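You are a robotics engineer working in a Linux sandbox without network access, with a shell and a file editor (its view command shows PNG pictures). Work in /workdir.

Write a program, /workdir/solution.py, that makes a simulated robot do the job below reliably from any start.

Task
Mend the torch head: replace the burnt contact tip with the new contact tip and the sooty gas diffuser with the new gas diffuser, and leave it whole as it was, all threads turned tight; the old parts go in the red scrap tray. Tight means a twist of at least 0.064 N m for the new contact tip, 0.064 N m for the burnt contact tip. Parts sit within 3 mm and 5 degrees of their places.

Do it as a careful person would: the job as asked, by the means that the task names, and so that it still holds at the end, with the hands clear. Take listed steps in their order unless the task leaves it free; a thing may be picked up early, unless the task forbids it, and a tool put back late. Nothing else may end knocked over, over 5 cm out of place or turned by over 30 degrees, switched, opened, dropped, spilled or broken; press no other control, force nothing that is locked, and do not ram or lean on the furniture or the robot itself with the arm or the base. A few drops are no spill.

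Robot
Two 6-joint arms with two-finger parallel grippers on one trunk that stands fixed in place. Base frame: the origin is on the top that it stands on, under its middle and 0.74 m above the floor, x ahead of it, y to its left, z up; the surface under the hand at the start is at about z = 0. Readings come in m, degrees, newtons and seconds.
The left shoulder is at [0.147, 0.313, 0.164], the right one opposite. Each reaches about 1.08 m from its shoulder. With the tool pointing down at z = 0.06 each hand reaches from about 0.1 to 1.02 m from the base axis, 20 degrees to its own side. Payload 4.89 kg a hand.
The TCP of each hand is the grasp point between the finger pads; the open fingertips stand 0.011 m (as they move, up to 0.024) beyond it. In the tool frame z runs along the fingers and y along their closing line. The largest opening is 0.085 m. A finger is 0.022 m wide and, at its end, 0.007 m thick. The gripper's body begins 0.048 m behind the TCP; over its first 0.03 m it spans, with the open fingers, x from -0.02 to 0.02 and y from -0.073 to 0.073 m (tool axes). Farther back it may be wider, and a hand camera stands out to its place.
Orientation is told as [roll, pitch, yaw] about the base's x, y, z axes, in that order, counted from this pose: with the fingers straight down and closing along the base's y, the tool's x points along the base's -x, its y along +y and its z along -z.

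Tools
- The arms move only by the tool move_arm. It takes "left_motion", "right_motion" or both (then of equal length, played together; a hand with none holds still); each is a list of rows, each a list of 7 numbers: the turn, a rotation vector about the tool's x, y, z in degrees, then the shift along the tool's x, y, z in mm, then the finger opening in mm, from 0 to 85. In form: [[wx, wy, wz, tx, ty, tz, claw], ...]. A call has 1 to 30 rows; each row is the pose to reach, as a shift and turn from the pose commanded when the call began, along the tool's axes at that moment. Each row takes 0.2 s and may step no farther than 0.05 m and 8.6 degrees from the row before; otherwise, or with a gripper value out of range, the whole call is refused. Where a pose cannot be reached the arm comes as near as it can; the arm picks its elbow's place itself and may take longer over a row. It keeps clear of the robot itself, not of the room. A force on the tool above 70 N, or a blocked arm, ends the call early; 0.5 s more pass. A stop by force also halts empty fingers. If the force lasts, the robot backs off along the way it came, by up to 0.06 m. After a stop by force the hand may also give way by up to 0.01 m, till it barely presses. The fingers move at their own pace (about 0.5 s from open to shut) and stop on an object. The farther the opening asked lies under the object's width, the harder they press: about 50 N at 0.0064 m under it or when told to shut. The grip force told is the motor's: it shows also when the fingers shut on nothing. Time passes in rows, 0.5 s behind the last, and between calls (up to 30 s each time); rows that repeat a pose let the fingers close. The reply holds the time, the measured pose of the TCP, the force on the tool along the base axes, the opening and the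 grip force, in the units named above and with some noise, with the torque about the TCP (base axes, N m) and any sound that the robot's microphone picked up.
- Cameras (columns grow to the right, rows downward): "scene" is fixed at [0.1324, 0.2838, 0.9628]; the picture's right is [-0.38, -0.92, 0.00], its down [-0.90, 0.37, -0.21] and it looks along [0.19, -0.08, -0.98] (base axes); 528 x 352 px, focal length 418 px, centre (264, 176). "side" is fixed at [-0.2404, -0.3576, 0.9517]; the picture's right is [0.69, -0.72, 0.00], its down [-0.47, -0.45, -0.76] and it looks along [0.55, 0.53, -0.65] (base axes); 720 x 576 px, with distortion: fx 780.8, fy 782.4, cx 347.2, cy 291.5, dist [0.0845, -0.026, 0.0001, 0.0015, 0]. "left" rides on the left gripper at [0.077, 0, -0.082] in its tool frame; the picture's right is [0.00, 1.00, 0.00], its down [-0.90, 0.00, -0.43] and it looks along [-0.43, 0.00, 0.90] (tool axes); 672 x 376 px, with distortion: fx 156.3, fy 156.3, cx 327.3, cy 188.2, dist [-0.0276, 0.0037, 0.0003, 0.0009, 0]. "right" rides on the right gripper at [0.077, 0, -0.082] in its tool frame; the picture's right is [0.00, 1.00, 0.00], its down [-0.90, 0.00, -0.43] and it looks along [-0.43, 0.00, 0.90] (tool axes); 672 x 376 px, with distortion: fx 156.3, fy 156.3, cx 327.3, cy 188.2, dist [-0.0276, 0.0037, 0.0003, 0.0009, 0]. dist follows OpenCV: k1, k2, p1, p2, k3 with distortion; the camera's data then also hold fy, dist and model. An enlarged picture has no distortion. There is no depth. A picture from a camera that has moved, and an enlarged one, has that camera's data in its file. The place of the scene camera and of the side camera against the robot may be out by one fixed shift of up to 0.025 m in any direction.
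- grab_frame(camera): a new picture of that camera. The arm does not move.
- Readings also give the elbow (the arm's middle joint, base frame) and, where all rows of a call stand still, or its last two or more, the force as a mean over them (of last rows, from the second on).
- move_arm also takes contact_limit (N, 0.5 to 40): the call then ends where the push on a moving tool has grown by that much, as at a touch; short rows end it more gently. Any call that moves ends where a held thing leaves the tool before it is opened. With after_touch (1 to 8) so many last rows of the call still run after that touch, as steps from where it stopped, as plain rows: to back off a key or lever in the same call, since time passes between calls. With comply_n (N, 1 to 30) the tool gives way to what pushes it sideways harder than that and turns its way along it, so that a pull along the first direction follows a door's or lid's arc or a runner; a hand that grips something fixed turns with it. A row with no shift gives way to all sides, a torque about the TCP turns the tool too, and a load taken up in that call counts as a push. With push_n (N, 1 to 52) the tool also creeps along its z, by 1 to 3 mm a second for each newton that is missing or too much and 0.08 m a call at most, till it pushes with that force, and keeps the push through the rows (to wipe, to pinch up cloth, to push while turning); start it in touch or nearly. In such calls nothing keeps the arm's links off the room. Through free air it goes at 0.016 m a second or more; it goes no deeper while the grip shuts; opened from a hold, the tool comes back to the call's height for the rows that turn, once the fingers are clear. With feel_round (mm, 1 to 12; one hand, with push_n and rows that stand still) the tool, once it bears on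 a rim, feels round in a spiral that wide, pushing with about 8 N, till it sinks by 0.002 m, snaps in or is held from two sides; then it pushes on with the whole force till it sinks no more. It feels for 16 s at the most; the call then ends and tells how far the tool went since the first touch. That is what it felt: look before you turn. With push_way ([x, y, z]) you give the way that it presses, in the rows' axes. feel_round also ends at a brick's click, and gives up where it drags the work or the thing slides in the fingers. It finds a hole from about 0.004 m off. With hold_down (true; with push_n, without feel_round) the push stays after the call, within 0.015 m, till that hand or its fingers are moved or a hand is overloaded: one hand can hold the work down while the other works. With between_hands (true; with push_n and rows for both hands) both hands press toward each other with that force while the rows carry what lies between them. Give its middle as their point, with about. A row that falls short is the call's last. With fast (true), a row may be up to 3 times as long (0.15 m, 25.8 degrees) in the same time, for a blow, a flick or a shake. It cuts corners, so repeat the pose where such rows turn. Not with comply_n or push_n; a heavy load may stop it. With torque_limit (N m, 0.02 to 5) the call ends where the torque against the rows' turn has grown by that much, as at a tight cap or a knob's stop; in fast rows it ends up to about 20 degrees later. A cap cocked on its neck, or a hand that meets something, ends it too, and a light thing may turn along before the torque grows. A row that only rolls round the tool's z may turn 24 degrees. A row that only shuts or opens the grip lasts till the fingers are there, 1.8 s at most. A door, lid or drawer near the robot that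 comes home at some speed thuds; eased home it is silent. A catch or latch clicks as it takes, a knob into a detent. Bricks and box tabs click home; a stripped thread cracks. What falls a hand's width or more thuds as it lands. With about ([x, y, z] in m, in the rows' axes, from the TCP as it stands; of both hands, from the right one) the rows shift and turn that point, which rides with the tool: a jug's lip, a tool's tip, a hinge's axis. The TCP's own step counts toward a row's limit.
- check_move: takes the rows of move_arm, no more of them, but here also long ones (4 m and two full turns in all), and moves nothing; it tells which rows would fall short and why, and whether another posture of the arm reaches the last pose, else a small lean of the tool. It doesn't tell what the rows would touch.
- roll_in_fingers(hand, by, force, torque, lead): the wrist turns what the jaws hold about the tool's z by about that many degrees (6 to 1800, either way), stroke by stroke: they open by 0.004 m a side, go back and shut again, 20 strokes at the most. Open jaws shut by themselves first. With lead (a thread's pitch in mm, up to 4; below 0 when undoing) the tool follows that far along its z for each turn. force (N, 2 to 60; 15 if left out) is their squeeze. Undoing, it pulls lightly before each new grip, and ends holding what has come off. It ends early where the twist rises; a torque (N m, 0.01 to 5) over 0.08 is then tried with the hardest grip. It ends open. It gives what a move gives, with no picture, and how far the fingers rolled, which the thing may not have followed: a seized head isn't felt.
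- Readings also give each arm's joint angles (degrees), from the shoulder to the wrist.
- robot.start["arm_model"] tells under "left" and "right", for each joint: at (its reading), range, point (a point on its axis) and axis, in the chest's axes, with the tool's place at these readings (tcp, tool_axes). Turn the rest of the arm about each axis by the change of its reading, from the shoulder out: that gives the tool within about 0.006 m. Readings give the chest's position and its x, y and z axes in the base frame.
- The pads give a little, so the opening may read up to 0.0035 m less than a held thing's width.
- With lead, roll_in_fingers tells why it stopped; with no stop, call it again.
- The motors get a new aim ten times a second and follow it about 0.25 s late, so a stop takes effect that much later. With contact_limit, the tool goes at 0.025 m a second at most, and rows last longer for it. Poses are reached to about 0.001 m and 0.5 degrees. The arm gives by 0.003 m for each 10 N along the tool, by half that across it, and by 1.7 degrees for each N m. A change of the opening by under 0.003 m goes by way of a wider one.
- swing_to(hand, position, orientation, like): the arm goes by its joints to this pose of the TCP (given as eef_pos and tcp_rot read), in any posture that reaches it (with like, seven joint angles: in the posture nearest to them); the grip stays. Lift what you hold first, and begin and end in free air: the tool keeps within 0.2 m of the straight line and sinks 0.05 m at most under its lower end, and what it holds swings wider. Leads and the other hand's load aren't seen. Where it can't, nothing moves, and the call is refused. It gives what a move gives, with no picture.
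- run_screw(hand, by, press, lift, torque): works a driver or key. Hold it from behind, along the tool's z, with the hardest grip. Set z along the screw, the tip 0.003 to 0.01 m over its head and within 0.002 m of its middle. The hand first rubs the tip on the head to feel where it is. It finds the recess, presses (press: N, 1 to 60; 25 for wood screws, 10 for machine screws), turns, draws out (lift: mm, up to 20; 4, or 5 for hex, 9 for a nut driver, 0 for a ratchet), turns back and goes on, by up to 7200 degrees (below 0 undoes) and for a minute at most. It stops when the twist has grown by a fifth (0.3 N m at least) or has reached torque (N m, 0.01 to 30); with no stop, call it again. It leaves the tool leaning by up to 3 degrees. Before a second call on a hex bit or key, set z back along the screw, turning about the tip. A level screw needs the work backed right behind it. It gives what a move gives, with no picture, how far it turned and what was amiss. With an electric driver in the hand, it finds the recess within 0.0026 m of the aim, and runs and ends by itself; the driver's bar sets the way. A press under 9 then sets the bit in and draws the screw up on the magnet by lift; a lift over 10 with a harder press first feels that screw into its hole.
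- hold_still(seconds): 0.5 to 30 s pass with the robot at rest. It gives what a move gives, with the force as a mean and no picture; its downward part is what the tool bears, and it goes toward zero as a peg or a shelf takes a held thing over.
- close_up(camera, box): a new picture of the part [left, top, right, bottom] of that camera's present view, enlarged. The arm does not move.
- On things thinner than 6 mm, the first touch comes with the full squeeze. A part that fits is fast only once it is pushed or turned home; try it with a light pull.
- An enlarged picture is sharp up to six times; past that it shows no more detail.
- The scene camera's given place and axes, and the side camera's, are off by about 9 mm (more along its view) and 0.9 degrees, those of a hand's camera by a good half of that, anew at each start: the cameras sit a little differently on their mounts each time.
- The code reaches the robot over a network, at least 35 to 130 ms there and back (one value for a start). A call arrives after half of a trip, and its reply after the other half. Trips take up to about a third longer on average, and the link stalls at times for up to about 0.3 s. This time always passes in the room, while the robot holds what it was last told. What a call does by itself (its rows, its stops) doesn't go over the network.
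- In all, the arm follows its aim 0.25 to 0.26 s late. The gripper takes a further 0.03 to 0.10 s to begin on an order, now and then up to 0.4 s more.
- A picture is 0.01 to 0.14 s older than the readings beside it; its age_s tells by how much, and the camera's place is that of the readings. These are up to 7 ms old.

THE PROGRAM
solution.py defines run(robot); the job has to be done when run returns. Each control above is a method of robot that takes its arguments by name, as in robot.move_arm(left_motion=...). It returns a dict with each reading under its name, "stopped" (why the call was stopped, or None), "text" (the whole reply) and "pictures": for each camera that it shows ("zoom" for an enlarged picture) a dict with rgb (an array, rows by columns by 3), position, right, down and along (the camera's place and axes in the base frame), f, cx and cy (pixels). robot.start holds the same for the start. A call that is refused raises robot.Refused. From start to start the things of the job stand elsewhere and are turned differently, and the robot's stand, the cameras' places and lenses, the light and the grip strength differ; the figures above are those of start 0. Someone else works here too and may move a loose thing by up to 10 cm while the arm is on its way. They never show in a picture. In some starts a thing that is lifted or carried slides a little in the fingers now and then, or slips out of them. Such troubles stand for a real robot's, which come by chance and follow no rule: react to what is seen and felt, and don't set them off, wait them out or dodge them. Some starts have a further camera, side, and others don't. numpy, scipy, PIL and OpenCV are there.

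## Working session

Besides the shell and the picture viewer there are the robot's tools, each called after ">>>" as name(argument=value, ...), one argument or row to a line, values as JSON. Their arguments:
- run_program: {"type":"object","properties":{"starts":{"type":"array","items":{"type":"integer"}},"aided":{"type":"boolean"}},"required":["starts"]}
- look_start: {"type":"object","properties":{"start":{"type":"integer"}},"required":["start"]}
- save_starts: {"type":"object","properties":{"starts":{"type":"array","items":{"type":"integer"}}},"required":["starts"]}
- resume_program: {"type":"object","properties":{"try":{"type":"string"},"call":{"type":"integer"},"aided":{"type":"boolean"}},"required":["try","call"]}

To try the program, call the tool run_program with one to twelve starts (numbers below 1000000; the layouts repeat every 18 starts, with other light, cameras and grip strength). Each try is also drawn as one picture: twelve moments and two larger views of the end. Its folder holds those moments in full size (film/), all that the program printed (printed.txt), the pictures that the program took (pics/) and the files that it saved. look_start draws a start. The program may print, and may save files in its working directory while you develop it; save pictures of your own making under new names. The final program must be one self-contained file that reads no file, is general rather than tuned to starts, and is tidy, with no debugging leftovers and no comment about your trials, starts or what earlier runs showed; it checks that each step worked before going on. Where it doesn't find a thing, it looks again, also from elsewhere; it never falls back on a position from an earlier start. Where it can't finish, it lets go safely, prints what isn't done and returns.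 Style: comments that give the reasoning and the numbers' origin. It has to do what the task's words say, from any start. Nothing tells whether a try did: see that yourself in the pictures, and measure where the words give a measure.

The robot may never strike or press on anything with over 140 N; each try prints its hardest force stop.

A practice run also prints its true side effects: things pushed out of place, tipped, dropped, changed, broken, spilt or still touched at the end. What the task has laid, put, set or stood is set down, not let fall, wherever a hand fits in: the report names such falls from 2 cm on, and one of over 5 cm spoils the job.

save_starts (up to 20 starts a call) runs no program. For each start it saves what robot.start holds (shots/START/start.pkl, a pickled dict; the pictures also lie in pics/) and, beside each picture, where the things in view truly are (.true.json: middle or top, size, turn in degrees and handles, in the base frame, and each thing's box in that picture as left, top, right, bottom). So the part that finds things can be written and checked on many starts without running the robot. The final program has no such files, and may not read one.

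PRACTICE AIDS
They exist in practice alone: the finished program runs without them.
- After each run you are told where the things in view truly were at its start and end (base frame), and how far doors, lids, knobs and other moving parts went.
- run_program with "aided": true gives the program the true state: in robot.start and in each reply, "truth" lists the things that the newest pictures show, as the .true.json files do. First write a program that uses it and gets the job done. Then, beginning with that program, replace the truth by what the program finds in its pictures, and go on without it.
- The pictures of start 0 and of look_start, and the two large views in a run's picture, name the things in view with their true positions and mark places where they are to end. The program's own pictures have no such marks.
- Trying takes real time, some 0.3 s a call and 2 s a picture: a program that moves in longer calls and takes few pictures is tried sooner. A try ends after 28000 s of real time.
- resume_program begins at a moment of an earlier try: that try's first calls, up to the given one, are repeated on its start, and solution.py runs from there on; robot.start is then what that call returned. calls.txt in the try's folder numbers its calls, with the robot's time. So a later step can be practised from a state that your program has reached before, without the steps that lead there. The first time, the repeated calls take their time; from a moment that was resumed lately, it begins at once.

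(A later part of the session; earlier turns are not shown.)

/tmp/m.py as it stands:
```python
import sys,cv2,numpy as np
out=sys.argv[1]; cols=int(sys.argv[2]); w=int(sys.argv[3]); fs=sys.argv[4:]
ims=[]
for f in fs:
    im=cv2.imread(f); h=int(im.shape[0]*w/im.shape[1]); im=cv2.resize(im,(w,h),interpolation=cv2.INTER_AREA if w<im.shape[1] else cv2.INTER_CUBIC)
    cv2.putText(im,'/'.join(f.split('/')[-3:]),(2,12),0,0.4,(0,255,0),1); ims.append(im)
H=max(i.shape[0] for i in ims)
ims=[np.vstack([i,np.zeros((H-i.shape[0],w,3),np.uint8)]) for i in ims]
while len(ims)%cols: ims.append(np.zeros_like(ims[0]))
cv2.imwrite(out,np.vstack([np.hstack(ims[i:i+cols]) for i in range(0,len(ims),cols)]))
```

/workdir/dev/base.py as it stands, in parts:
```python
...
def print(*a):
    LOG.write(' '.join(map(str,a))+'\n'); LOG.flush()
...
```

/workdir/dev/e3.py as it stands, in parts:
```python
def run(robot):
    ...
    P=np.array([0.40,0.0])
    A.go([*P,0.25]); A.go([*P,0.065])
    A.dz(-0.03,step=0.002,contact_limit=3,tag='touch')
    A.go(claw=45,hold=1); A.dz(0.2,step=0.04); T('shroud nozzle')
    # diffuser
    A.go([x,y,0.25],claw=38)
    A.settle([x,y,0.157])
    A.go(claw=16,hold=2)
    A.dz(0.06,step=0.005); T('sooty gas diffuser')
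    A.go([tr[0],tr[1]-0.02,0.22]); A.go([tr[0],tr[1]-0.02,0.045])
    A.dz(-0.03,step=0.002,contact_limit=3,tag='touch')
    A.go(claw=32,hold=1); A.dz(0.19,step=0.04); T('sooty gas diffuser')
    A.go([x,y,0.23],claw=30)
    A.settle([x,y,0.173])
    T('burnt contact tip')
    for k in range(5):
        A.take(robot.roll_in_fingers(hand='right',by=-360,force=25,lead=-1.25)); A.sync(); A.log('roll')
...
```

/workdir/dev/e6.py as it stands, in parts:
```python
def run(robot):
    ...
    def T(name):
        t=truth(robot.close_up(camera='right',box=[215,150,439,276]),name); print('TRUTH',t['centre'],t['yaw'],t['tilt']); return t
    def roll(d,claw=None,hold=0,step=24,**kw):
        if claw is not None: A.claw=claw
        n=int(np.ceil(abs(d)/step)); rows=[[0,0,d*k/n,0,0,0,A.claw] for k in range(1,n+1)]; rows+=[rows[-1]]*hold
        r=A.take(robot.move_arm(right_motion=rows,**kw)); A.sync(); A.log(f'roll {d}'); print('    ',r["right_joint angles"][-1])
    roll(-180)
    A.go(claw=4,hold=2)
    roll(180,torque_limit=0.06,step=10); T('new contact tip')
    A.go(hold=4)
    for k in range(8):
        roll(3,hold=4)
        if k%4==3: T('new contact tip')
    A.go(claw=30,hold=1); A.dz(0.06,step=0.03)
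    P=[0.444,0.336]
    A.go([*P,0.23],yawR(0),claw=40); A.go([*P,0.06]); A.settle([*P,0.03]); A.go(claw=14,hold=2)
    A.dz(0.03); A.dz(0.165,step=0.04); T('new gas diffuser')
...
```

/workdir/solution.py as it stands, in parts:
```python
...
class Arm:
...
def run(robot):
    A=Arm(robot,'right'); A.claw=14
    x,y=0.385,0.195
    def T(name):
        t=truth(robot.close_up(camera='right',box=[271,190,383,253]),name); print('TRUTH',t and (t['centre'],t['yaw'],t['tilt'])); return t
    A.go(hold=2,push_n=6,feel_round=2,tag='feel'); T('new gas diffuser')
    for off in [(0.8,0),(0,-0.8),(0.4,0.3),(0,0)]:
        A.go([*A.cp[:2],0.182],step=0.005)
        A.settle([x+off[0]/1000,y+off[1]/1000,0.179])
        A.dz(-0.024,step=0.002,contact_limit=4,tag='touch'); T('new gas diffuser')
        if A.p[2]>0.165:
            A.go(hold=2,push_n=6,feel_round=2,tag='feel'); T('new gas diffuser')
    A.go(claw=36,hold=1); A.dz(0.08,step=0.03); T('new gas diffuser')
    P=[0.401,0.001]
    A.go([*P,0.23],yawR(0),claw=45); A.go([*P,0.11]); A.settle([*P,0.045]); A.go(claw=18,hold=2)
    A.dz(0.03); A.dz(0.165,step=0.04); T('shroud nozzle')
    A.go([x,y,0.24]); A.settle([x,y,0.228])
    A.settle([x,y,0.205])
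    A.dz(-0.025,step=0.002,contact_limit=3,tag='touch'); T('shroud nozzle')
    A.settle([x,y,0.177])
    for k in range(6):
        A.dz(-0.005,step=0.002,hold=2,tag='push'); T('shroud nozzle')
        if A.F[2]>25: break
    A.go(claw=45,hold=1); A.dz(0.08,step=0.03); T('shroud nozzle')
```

```bash
cd /workdir; python3 /tmp/m.py /tmp/v/a.png 4 450 $(for i in 1 3 5 7 10 13 16 17; do echo shots/$i/pics/000_side.png; done) $(for i in 5 13 16 9; do echo shots/$i/pics/000_left.png; done); python3 - <<'E'
import pickle
for s in range(18):
    st=pickle.load(open(f'/workdir/shots/{s}/start.pkl','rb'))
    print(s,[(k,v['position'].round(2).tolist(),v['rgb'].shape[:2],v['f']) for k,v in st['pictures'].items() if k!='left'], st['left_joint angles'][:4])
E
```

```text
0 [('scene', [0.13, 0.28, 0.96], (352, 528), 417.7), ('right', [0.31, 0.05, 0.48], (376, 672), 156.3), ('side', [-0.24, -0.36, 0.95], (576, 720), 780.8)] [-39.3, -23.0, 0.0, 106.1]
1 [('scene', [0.26, 0.17, 0.98], (352, 528), 483.6), ('right', [0.31, -0.03, 0.54], (376, 672), 156.3), ('side', [0.08, 0.69, 0.69], (576, 720), 765.1)] [-16.5, -20.4, 0.0, 92.5]
2 [('scene', [0.07, 0.17, 0.99], (352, 528), 419.2), ('right', [0.39, -0.05, 0.5], (376, 672), 156.3), ('side', [0.17, -0.55, 0.68], (576, 720), 780.8)] [-8.5, -14.8, 0.0, 89.2]
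3 [('scene', [-0.13, -0.17, 1.27], (352, 528), 483.6), ('right', [0.4, -0.05, 0.51], (376, 672), 156.3), ('side', [-0.4, 0.83, 1.43], (576, 720), 780.8)] [-3.2, -10.4, 0.0, 85.4]
4 [('scene', [-0.13, 0.09, 1.34], (352, 528), 483.6), ('right', [0.31, 0.02, 0.53], (376, 672), 156.3), ('side', [-0.25, -0.5, 1.52], (576, 720), 780.8)] [-35.6, -7.6, 0.0, 80.8]
5 [('scene', [0.37, 0.17, 1.13], (352, 528), 483.6), ('right', [0.31, 0.05, 0.46], (376, 672), 156.3), ('side', [-0.38, -0.15, 0.81], (576, 720), 780.8)] [-47.7, -5.2, 0.0, 82.2]
6 [('scene', [0.18, 0.22, 1.01], (352, 528), 457.0), ('right', [0.39, -0.06, 0.49], (376, 672), 156.3), ('side', [-0.21, 0.91, 0.98], (576, 720), 780.8)] [-21.7, -12.5, 0.0, 97.0]
7 [('scene', [0.01, -0.06, 1.05], (352, 528), 302.2), ('right', [0.3, -0.09, 0.54], (376, 672), 156.3), ('side', [-0.47, -0.56, 1.52], (576, 720), 780.8)] [-10.2, -4.1, 0.0, 89.2]
8 [('scene', [-0.0, 0.01, 0.99], (352, 528), 311.0), ('right', [0.31, 0.01, 0.52], (376, 672), 156.3), ('side', [-0.28, -0.72, 1.37], (576, 720), 780.8)] [-42.2, -17.2, 0.0, 91.7]
9 [('scene', [-0.01, 0.05, 1.01], (352, 528), 323.7), ('right', [0.31, 0.06, 0.46], (376, 672), 156.3), ('side', [-0.31, -0.31, 0.61], (576, 720), 780.8)] [-29.6, -13.5, 0.0, 96.3]
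10 [('scene', [0.35, 0.23, 1.04], (352, 528), 483.6), ('right', [0.31, 0.01, 0.52], (376, 672), 156.3), ('side', [-0.03, -0.23, 0.81], (576, 720), 598.7)] [-40.0, -8.2, 0.0, 94.6]
11 [('scene', [0.14, -0.12, 0.95], (352, 528), 316.1), ('right', [0.47, -0.14, 0.45], (376, 672), 156.3), ('side', [0.19, 0.88, 0.99], (576, 720), 780.8)] [5.7, -3.1, 0.0, 82.9]
12 [('scene', [0.07, 0.28, 1.04], (352, 528), 483.6), ('right', [0.31, 0.05, 0.41], (376, 672), 156.3), ('side', [0.26, 0.86, 0.72], (576, 720), 769.8)] [-34.6, -25.0, 0.0, 104.4]
13 [('scene', [0.02, 0.04, 0.97], (352, 528), 376.5), ('right', [0.4, 0.01, 0.48], (376, 672), 156.3), ('side', [0.05, -0.64, 1.48], (576, 720), 780.8)] [-30.5, -9.7, 0.0, 95.4]
14 [('scene', [0.02, 0.01, 0.97], (352, 528), 350.7), ('right', [0.31, 0.02, 0.45], (376, 672), 156.3), ('side', [0.02, 0.86, 0.61], (576, 720), 692.2)] [-23.5, -8.0, 0.0, 93.1]
15 [('scene', [0.13, 0.01, 1.05], (352, 528), 343.0), ('right', [0.39, -0.08, 0.5], (376, 672), 156.3), ('side', [0.02, -0.66, 0.46], (576, 720), 780.8)] [-12.5, -18.0, 0.0, 92.5]
16 [('scene', [-0.04, -0.21, 1.36], (352, 528), 450.9), ('right', [0.4, -0.0, 0.5], (376, 672), 156.3), ('side', [-0.27, 0.99, 0.96], (576, 720), 780.8)] [-13.8, -18.1, 0.0, 89.2]
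17 [('scene', [0.19, 0.17, 1.05], (352, 528), 320.1), ('right', [0.31, -0.01, 0.46], (376, 672), 156.3), ('side', [-0.0, 0.72, 0.76], (576, 720), 648.7)] [-14.8, -7.2, 0.0, 85.6]
```

View /tmp/v/a.png

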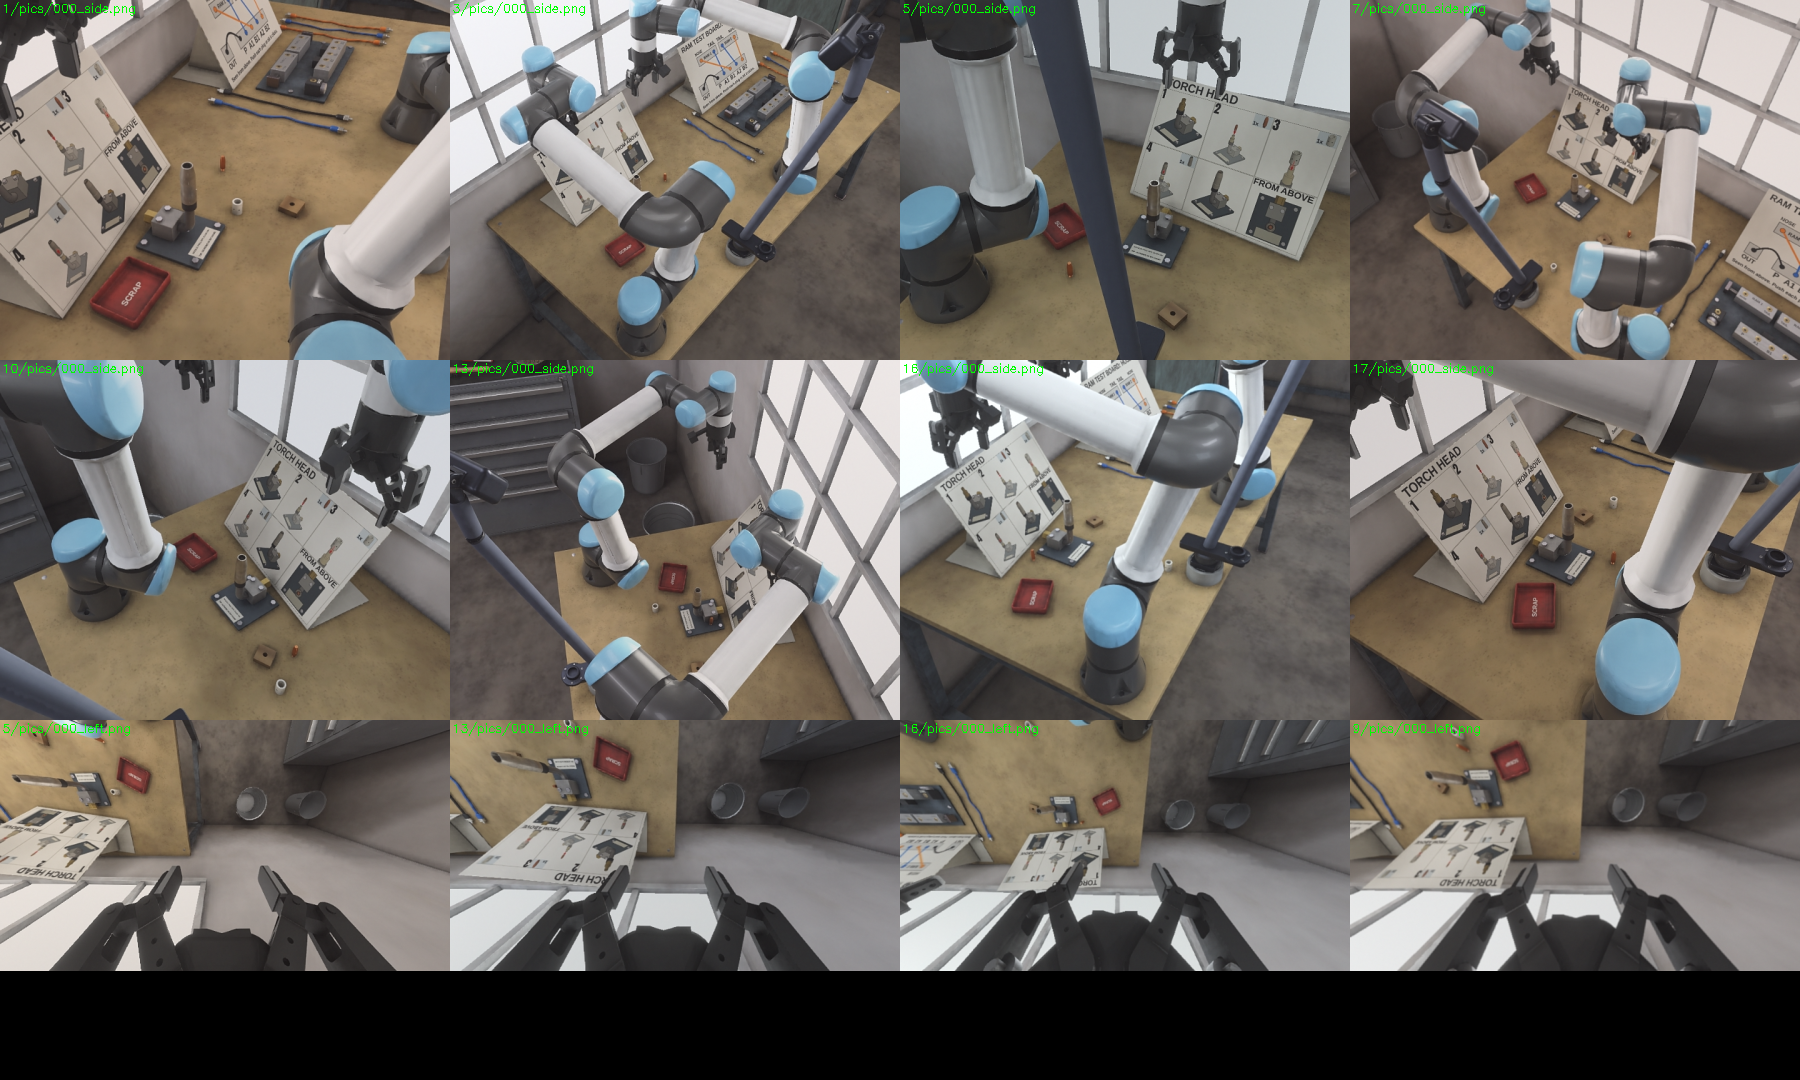

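```bash
cd /workdir; cat > dev/base2.py <<'E'
import numpy as np, cv2, pickle, time
from scipy.spatial.transform import Rotation as Rot
np.set_printoptions(precision=1, suppress=True, linewidth=160)
LOG=open('log.txt','w')
def print(*a):
    LOG.write(' '.join(map(str,a))+'\n'); LOG.flush()
DOWN = np.diag([-1.0, 1.0, -1.0])
def rpy2R(rpy): return Rot.from_euler('xyz', rpy, degrees=True).as_matrix() @ DOWN
def yawR(y): return rpy2R([0,0,y])
class Arm:
    def __init__(s, robot, side):
        s.robot=robot; s.side=side; s.take(robot.start); s.claw=min(85,s.op); s.shots=[]
    def take(s, r):
        s.r=r; s.p=np.array(r[s.side+'_eef_pos']); s.R=rpy2R(r[s.side+'_tcp_rot']); s.F=np.array(r[s.side+'_contact_force']); s.T=np.array(r[s.side+'_torque']); s.op=r[s.side+'_opening']*1000
        return r
    def log(s, tag):
        r=s.r
        ex=[l[:130] for l in r['text'].split('\n') if not l.startswith(('time','left_','right_','chest','left joints','right joints'))]
        print(f"{tag} t={r['time']} p={s.p*1000} rot={r[s.side+'_tcp_rot']} F={s.F} Tz={s.T[2]} op={s.op:.1f} g={r[s.side+'_grip_force']}", ex or '')
    def row(s,p,R):
        return [*map(float,Rot.from_matrix(s.R.T@R).as_rotvec(degrees=True)),*map(float,1000*s.R.T@(p-s.p)),float(s.claw)]
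    def rows(s,p,R,step=0.04,astep=8):
        e=np.array(s.row(np.array(p),R)); n=int(max(1,np.ceil(np.linalg.norm(e[3:6])/1000/step),np.ceil(np.linalg.norm(e[:3])/astep)))
        return [[*map(float,e[:6]*k/n),float(s.claw)] for k in range(1,n+1)]
    def send(s,rows,tag=None,**kw):
        r=s.take(s.robot.move_arm(**{s.side+'_motion':rows},**kw))
        if tag or r['stopped'] or 'heard' in r['text'] or 'reach' in r['text']: s.log(tag)
        return r
    def go(s,p=None,R=None,claw=None,step=0.04,astep=8,hold=0,tag=None,**kw):
        p=s.p if p is None else np.array(p,float); R=s.R if R is None else R
        if claw is not None: s.claw=claw
        rows=s.rows(p,R,step,astep); return s.send(rows+[rows[-1]]*hold,tag,**kw)
    def settle(s,p,R=None,tol=0.0004,n=4,**kw):
        p=np.array(p,float); s.go(p,R,**kw)
        for j in range(n):
            e=p-s.p
            if np.linalg.norm(e[:2])<tol and abs(e[2])<0.001: break
            s.go(s.p+0.8*e)
    def dz(s,d,step=0.01,**kw): return s.go(s.p+[0,0,d],step=step,**kw)
    def shot(s,tag,P=None,zoom=6,box=None):
        if P is None and box is None: r=s.robot.grab_frame(camera=s.side); c=r['pictures'][s.side]
        else:
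            if box is None:
                q=s.R.T@(np.array(P)-s.p)-[0.077,0,-0.082]
                z=q@[-0.429,0,0.9033]; u=327.3+156.3*q[1]/z; v=188.2+156.3*(q@[-0.9033,0,-0.429])/z
                w,h=336/zoom,188/zoom; u=np.clip(u,w,672-w); v=np.clip(v,h,376-h)
                box=[int(round(a)) for a in (u-w,v-h,u+w,v+h)]
            r=s.robot.close_up(camera=s.side,box=box); c=r['pictures']['zoom']
        s.shots.append(dict(tag=tag,pic={k:(cv2.imencode('.png',v)[1] if k=='rgb' else v) for k,v in c.items()},p=s.p,R=s.R,truth=r.get('truth'),op=s.op,box=box))
        pickle.dump(s.shots,open('shots.pkl','wb'))
        return r
def truth(r,name):
    for t in r['truth']:
        if t['name']==name and 'centre' in t: return t
def park(L):
    b=np.array([0.06,0.42]); d=L.p[:2]-b; r0=np.linalg.norm(d); a0=np.degrees(np.arctan2(d[1],d[0])); rows=[]
    n=29
    for k in range(1,n+1):
        u=k/n; a=a0+(142-a0)*u; r=r0+(0.40-r0)*min(1,3*u)+0.1*max(0,(u-0.75)*4)
        rows.append(L.row(np.r_[b+r*np.array([np.cos(np.radians(a)),np.sin(np.radians(a))]),L.p[2]+(0.42-L.p[2])*u],yawR(a-a0)))
    L.send(rows,'park'); print(L.r['left_joint angles'],L.r['left_elbow'])
E
cat > dev/e10.py <<'E'
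def run(robot):
    L=Arm(robot,'left'); A=Arm(robot,'right'); K={}
    def upd(r):
        for t in r['truth']:
            if 'centre' in t:
                o=K.get(t['name'])
                if o and t['name']!=held[0] and np.linalg.norm(np.subtract(o['centre'],t['centre']))>0.004: print('MOVED',t['name'],o['centre'],t['centre'],t['tilt'],'t=',A.r['time'])
                K[t['name']]=t
    held=[None]
    upd(robot.start); park(L)
    A.go([0.33,0.12,0.38],yawR(0))
    upd(A.shot('survey')); upd(A.shot('survey2',box=[160,20,496,208]))
    n=np.array(K['shroud nozzle']['centre']); x,y=n[:2]
    for nm in ('new contact tip','new gas diffuser'): A.shot('far '+nm,K[nm]['centre'])
    for yaw,z in ((0,0.23),(75,0.23),(-75,0.23)):
        A.go([x,y,0.3],yawR(yaw)); A.go([x,y,z],yawR(yaw),hold=1); A.shot('cal',[x,y,0.12],3)
    def inhand(nm,tag,pic=True):
        r=A.shot('hand '+nm,A.p+A.R[:,2]*0.008,3); upd(r); t=truth(r,nm)
        print('  inhand',tag,nm,t and ((np.array(t['centre'])-A.p)*1000,t['tilt']),A.op)
    def pick(nm,h,w,yaw=0):
        for k in range(3):
            c=K[nm]['centre']; A.go([c[0],c[1],0.23],yawR(yaw),claw=w+20)
            A.go([c[0],c[1],c[2]+h+0.05],contact_limit=None) if False else A.go([c[0],c[1],c[2]+h+0.05])
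            upd(A.shot('near '+nm,c,4.5))
            c2=K[nm]['centre']
            if np.linalg.norm(np.subtract(c,c2))<0.004: break
            A.dz(0.12,step=0.04)
        if K[nm]['tilt']>20: print('LYING',nm); return False
        A.settle([c2[0],c2[1],c2[2]+h]); A.go(claw=w-7,hold=2,tag='grip '+nm); held[0]=nm
        A.dz(0.03,step=0.005); 
        A.go([A.p[0],A.p[1],0.24]); inhand(nm,'lifted')
        return A.op>w-3
    def put(nm,P,h,w,yaw=0):
        A.go([*P,0.24],yawR(yaw)); inhand(nm,'carried')
        if A.op<w-3: held[0]=None; return
        A.go([*P,h+0.012]); A.dz(-0.025,step=0.002,contact_limit=3); A.go(claw=w+16,hold=1); A.go([*A.p[:2],0.24]); upd(A.shot('put '+nm,[*P,0.02],3)); held[0]=None
        print('  put',K[nm]['centre'],K[nm]['tilt'])
    others=lambda: [np.array(K[k]['centre'][:2]) for k in K if k!='torch leaflet']
    def free():
        C=[np.array([a,b]) for a in np.arange(0.25,0.42,0.02) for b in np.arange(-0.16,0.1,0.02)]
        return max(C,key=lambda c:min(np.linalg.norm(c-o) for o in others()))
    if pick('shroud nozzle',0.007,27): put('shroud nozzle',free(),0.045,27)
    else: return
    A.go([x,y,0.22],yawR(0),claw=40); upd(A.shot('torch old',[x,y,0.14],4.5))
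    if 'sooty gas diffuser' not in K: K['sooty gas diffuser']=dict(centre=[x,y,0.141],tilt=0)
    if pick('sooty gas diffuser',0.016,20): put('sooty gas diffuser',free(),0.03,20)
    for rep in range(2):
      for nm,h,w,hh in (('new contact tip',0.016,12,0.036),('new gas diffuser',0.016,20,0.03),('shroud nozzle',0.007,27,0.045)):
        c=np.array(K[nm]['centre'][:2]); d=c-[x,y]
        if np.linalg.norm(d)<0.075 or np.linalg.norm(c)<0.17 or K[nm]['tilt']>20: print('skip',nm); continue
        yaw=0
        near=[o for o in others() if 0.001<np.linalg.norm(o-c)<0.12]
        if near:
            d=min(near,key=lambda o:np.linalg.norm(o-c))-c; yaw=float(np.degrees(np.arctan2(d[1],d[0])))
            if abs(yaw)>110: print('skip',nm); continue
        if pick(nm,h,w,yaw):
            A.go([x,y,0.24],yawR(0)); inhand(nm,'torch')
            if A.op>w-3: put(nm,c,hh,w,yaw)
        held[0]=None; upd(robot.grab_frame(camera='scene'))
E
cat dev/base2.py dev/e10.py > solution.py
```

```text
(no output)
```

>>> run_program(
  starts=[0,1,2,5,7,10,13,16],
  aided=true,
)

```text
start 0: the program ran to its end; ended at 158 s after 131 calls; force stops 0; side effects: none; picture: runs/012_start0/film.png
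truly, at the start (base frame, m): new gas diffuser middle [0.444, 0.336, 0.014], turned 4.0 degrees; new contact tip middle [0.338, 0.11, 0.02], turned 30.0 degrees; shroud nozzle middle [0.385, 0.195, 0.143], turned -90.0 degrees; red scrap tray top [0.333, 0.404, 0.004], turned -107.0 degrees; red scrap tray middle [0.333, 0.404, 0.011], turned -107.0 degrees; wooden tip block middle [0.261, 0.062, 0.007], turned -53.0 degrees; torch leaflet middle [0.61, 0.214, 0.133], turned -90.0 degrees
truly, at the end (base frame, m): new gas diffuser middle [0.446, 0.339, 0.014], turned 5.0 degrees; new contact tip middle [0.338, 0.11, 0.02], turned 30.0 degrees; shroud nozzle middle [0.415, -0.058, 0.014], turned 15.0 degrees; burnt contact tip middle [0.385, 0.195, 0.157], turned -90.0 degrees; sooty gas diffuser middle [0.25, -0.098, 0.014], turned -114.0 degrees; red scrap tray top [0.333, 0.404, 0.004], turned -107.0 degrees; blue air hose middle [0.385, -0.275, 0.005]; wooden tip block middle [0.261, 0.062, 0.007], turned -53.0 degrees; blue hose plug middle [0.551, -0.275, 0.008], turned -90.0 degrees; black air hose middle [0.385, -0.331, 0.005]; blue hose plug middle [0.219, -0.275, 0.008], turned -90.0 degrees; black hose plug middle [0.551, -0.334, 0.007], turned -91.0 degrees; black hose plug middle [0.219, -0.334, 0.007], turned -90.0 degrees; torch leaflet middle [0.61, 0.214, 0.133], turned -90.0 degrees

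start 1: the program ran to its end; ended at 147 s after 134 calls; force stops 0; side effects: none; picture: runs/012_start1/film.png
truly, at the start (base frame, m): new gas diffuser middle [0.336, 0.036, 0.014], turned -19.0 degrees; new contact tip middle [0.417, -0.073, 0.02], turned 97.0 degrees; shroud nozzle middle [0.385, 0.145, 0.143], turned -90.0 degrees; burnt contact tip middle [0.385, 0.145, 0.157], turned -90.0 degrees; red scrap tray top [0.42, 0.296, 0.004], turned -92.0 degrees; red scrap tray middle [0.42, 0.296, 0.011], turned -92.0 degrees
truly, at the end (base frame, m): new gas diffuser middle [0.336, 0.036, 0.014], turned -19.0 degrees; new contact tip middle [0.417, -0.073, 0.02], turned 100.0 degrees; shroud nozzle middle [0.291, -0.159, 0.038], turned -90.0 degrees; burnt contact tip middle [0.385, 0.145, 0.157], turned -90.0 degrees; sooty gas diffuser middle [0.251, 0.08, 0.014], turned -90.0 degrees; red scrap tray top [0.42, 0.296, 0.004], turned -92.0 degrees; wooden tip block middle [0.239, -0.017, 0.007], turned -99.0 degrees; blue hose plug middle [0.219, -0.325, 0.008], turned -90.0 degrees; blue air hose middle [0.385, -0.325, 0.005]; black hose plug middle [0.219, -0.384, 0.007], turned -90.0 degrees; black air hose middle [0.385, -0.381, 0.005]; blue hose plug middle [0.551, -0.325, 0.008], turned -90.0 degrees; black hose plug middle [0.551, -0.384, 0.007], turned -91.0 degrees

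start 2: the program ran to its end; ended at 206 s after 180 calls; force stops 0; side effects: none; picture: runs/012_start2/film.png
truly, at the start (base frame, m): new gas diffuser middle [0.278, 0.035, 0.014], turned -47.0 degrees; new contact tip middle [0.429, -0.124, 0.02], turned 174.0 degrees; shroud nozzle middle [0.385, 0.095, 0.143], turned -90.0 degrees; burnt contact tip middle [0.385, 0.095, 0.157], turned -90.0 degrees; red scrap tray top [0.378, 0.247, 0.004], turned -70.0 degrees; torch leaflet middle [0.599, 0.004, 0.133], turned -85.0 degrees; wooden tip block middle [0.344, -0.002, 0.007], turned -100.0 degrees; red scrap tray middle [0.378, 0.247, 0.011], turned -70.0 degrees
truly, at the end (base frame, m): new gas diffuser middle [0.279, 0.036, 0.014], turned -46.0 degrees; new contact tip middle [0.431, -0.123, 0.02], turned 172.0 degrees; shroud nozzle middle [0.248, -0.161, 0.038], turned -90.0 degrees; burnt contact tip middle [0.385, 0.095, 0.157], turned -90.0 degrees; sooty gas diffuser middle [0.25, -0.059, 0.014], turned -90.0 degrees; red scrap tray top [0.378, 0.247, 0.004], turned -70.0 degrees; wooden tip block middle [0.344, -0.002, 0.007], turned -100.0 degrees; blue hose plug middle [0.219, -0.375, 0.008], turned -90.0 degrees; blue air hose middle [0.385, -0.375, 0.005]; black hose plug middle [0.219, -0.434, 0.007], turned -90.0 degrees; black air hose middle [0.385, -0.431, 0.005]; torch leaflet middle [0.599, 0.004, 0.133], turned -85.0 degrees; blue hose plug middle [0.551, -0.375, 0.008], turned -90.0 degrees

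start 5: the program ran to its end; ended at 158 s after 133 calls; force stops 0; side effects: none; picture: runs/012_start5/film.png
truly, at the start (base frame, m): new gas diffuser middle [0.363, 0.21, 0.014], turned -93.0 degrees; new contact tip middle [0.19, 0.22, 0.02], turned -165.0 degrees; shroud nozzle middle [0.335, 0.095, 0.143], turned -90.0 degrees; burnt contact tip middle [0.335, 0.095, 0.157], turned -90.0 degrees; red scrap tray top [0.307, 0.307, 0.004], turned -120.0 degrees; torch leaflet middle [0.548, -0.011, 0.133], turned -99.0 degrees; wooden tip block middle [0.178, -0.007, 0.007], turned -111.0 degrees
truly, at the end (base frame, m): new gas diffuser middle [0.363, 0.21, 0.014], turned -93.0 degrees; new contact tip middle [0.192, 0.221, 0.02], turned -165.0 degrees; shroud nozzle middle [0.409, -0.159, 0.038], turned -89.0 degrees; burnt contact tip middle [0.335, 0.095, 0.157], turned -90.0 degrees; sooty gas diffuser middle [0.25, -0.159, 0.014], turned -89.0 degrees; red scrap tray top [0.307, 0.307, 0.004], turned -120.0 degrees; torch leaflet middle [0.548, -0.011, 0.133], turned -99.0 degrees; blue air hose middle [0.335, -0.375, 0.005]; blue hose plug middle [0.501, -0.375, 0.008], turned -90.0 degrees; wooden tip block middle [0.178, -0.007, 0.007], turned -111.0 degrees; black air hose middle [0.335, -0.431, 0.005]; black hose plug middle [0.501, -0.434, 0.007], turned -91.0 degrees; blue hose plug middle [0.169, -0.375, 0.008], turned -90.0 degrees; black hose plug middle [0.17, -0.434, 0.007], turned -90.0 degrees

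start 7: the program ran to its end; ended at 73 s after 65 calls; force stops 0; side effects: none; picture: runs/012_start7/film.png
truly, at the start (base frame, m): new gas diffuser middle [0.131, -0.019, 0.014], turned 53.0 degrees; new contact tip middle [0.402, -0.143, 0.02], turned 163.0 degrees; shroud nozzle middle [0.385, 0.095, 0.143], turned -90.0 degrees; burnt contact tip middle [0.385, 0.095, 0.157], turned -90.0 degrees; red scrap tray top [0.338, 0.274, 0.004], turned -110.0 degrees; torch leaflet middle [0.62, 0.139, 0.133], turned -89.0 degrees; red scrap tray middle [0.338, 0.274, 0.011], turned -110.0 degrees
truly, at the end (base frame, m): new gas diffuser middle [0.131, -0.019, 0.014], turned 53.0 degrees; new contact tip middle [0.402, -0.143, 0.02], turned 163.0 degrees; shroud nozzle middle [0.25, 0.099, 0.014], turned 4.0 degrees; burnt contact tip middle [0.385, 0.095, 0.157], turned -90.0 degrees; sooty gas diffuser middle [0.251, -0.16, 0.014], turned -90.0 degrees; red scrap tray top [0.338, 0.274, 0.004], turned -110.0 degrees; wooden tip block middle [0.33, -0.087, 0.007], turned -111.0 degrees; red scrap tray middle [0.338, 0.274, 0.011], turned -110.0 degrees; torch leaflet middle [0.62, 0.139, 0.133], turned -89.0 degrees

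start 10: the program ran to its end; ended at 123 s after 103 calls; force stops 0; side effects: none; picture: runs/012_start10/film.png
truly, at the start (base frame, m): new gas diffuser middle [0.278, -0.024, 0.014], turned -149.0 degrees; new contact tip middle [0.356, 0.016, 0.02], turned 109.0 degrees; shroud nozzle middle [0.335, 0.195, 0.143], turned -90.0 degrees; burnt contact tip middle [0.335, 0.195, 0.157], turned -90.0 degrees; red scrap tray top [0.337, 0.407, 0.004], turned -85.0 degrees; red scrap tray middle [0.337, 0.407, 0.011], turned -85.0 degrees; wooden tip block middle [0.299, 0.049, 0.007], turned -63.0 degrees
truly, at the end (base frame, m): new gas diffuser middle [0.28, -0.023, 0.014], turned -150.0 degrees; new contact tip middle [0.356, 0.016, 0.02], turned 109.0 degrees; shroud nozzle middle [0.391, -0.171, 0.014], turned 1.0 degrees; burnt contact tip middle [0.335, 0.195, 0.157], turned -90.0 degrees; sooty gas diffuser middle [0.251, -0.159, 0.014], turned -89.0 degrees; red scrap tray top [0.337, 0.407, 0.004], turned -85.0 degrees; wooden tip block middle [0.299, 0.049, 0.007], turned -63.0 degrees; blue air hose middle [0.335, -0.275, 0.005]; black air hose middle [0.335, -0.331, 0.005]; torch leaflet middle [0.549, 0.24, 0.133], turned -98.0 degrees; blue hose plug middle [0.501, -0.275, 0.008], turned -90.0 degrees; black hose plug middle [0.501, -0.334, 0.007], turned -91.0 degrees

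start 13: the program ran to its end; ended at 165 s after 141 calls; force stops 0; side effects: none; picture: runs/012_start13/film.png
truly, at the start (base frame, m): new gas diffuser middle [0.211, 0.21, 0.014], turned 35.0 degrees; new contact tip middle [0.379, 0.111, 0.028], turned -18.0 degrees; shroud nozzle middle [0.335, 0.145, 0.143], turned -90.0 degrees; burnt contact tip middle [0.335, 0.145, 0.157], turned -90.0 degrees; red scrap tray top [0.3, 0.32, 0.004], turned -113.0 degrees; torch leaflet middle [0.552, 0.207, 0.133], turned -95.0 degrees; wooden tip block middle [0.293, -0.032, 0.007], turned -93.0 degrees
truly, at the end (base frame, m): new gas diffuser middle [0.214, 0.211, 0.014], turned 35.0 degrees; new contact tip middle [0.379, 0.111, 0.028], turned -18.0 degrees; shroud nozzle middle [0.411, -0.156, 0.038], turned -90.0 degrees; burnt contact tip middle [0.335, 0.145, 0.157], turned -90.0 degrees; sooty gas diffuser middle [0.25, -0.157, 0.014], turned -90.0 degrees; red scrap tray top [0.3, 0.32, 0.004], turned -113.0 degrees; wooden tip block middle [0.293, -0.032, 0.007], turned -93.0 degrees; blue air hose middle [0.335, -0.325, 0.005]; blue hose plug middle [0.501, -0.325, 0.008], turned -90.0 degrees; black air hose middle [0.335, -0.381, 0.005]; black hose plug middle [0.501, -0.384, 0.007], turned -91.0 degrees; blue hose plug middle [0.169, -0.325, 0.008], turned -90.0 degrees; black hose plug middle [0.169, -0.384, 0.007], turned -90.0 degrees; torch leaflet middle [0.552, 0.207, 0.133], turned -95.0 degrees

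start 16: the program ran to its end; ended at 117 s after 97 calls; force stops 0; side effects: none; picture: runs/012_start16/film.png
truly, at the start (base frame, m): new gas diffuser middle [0.097, 0.031, 0.014], turned -84.0 degrees; new contact tip middle [0.46, 0.182, 0.02], turned -34.0 degrees; shroud nozzle middle [0.385, 0.095, 0.143], turned -90.0 degrees; burnt contact tip middle [0.385, 0.095, 0.157], turned -90.0 degrees; red scrap tray top [0.365, 0.31, 0.004], turned -66.0 degrees; torch leaflet middle [0.606, 0.089, 0.133], turned -85.0 degrees; wooden tip block middle [0.395, -0.059, 0.007], turned -108.0 degrees
truly, at the end (base frame, m): new gas diffuser middle [0.097, 0.031, 0.014], turned -84.0 degrees; new contact tip middle [0.46, 0.182, 0.02], turned -34.0 degrees; shroud nozzle middle [0.255, -0.162, 0.038], turned -90.0 degrees; burnt contact tip middle [0.385, 0.095, 0.157], turned -90.0 degrees; sooty gas diffuser middle [0.249, -0.001, 0.014], turned -91.0 degrees; red scrap tray top [0.365, 0.31, 0.004], turned -66.0 degrees; wooden tip block middle [0.395, -0.059, 0.007], turned -108.0 degrees; blue hose plug middle [0.219, -0.375, 0.008], turned -90.0 degrees; blue air hose middle [0.385, -0.375, 0.005]; black hose plug middle [0.219, -0.434, 0.007], turned -90.0 degrees; black air hose middle [0.385, -0.431, 0.005]; blue hose plug middle [0.551, -0.375, 0.008], turned -90.0 degrees
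```

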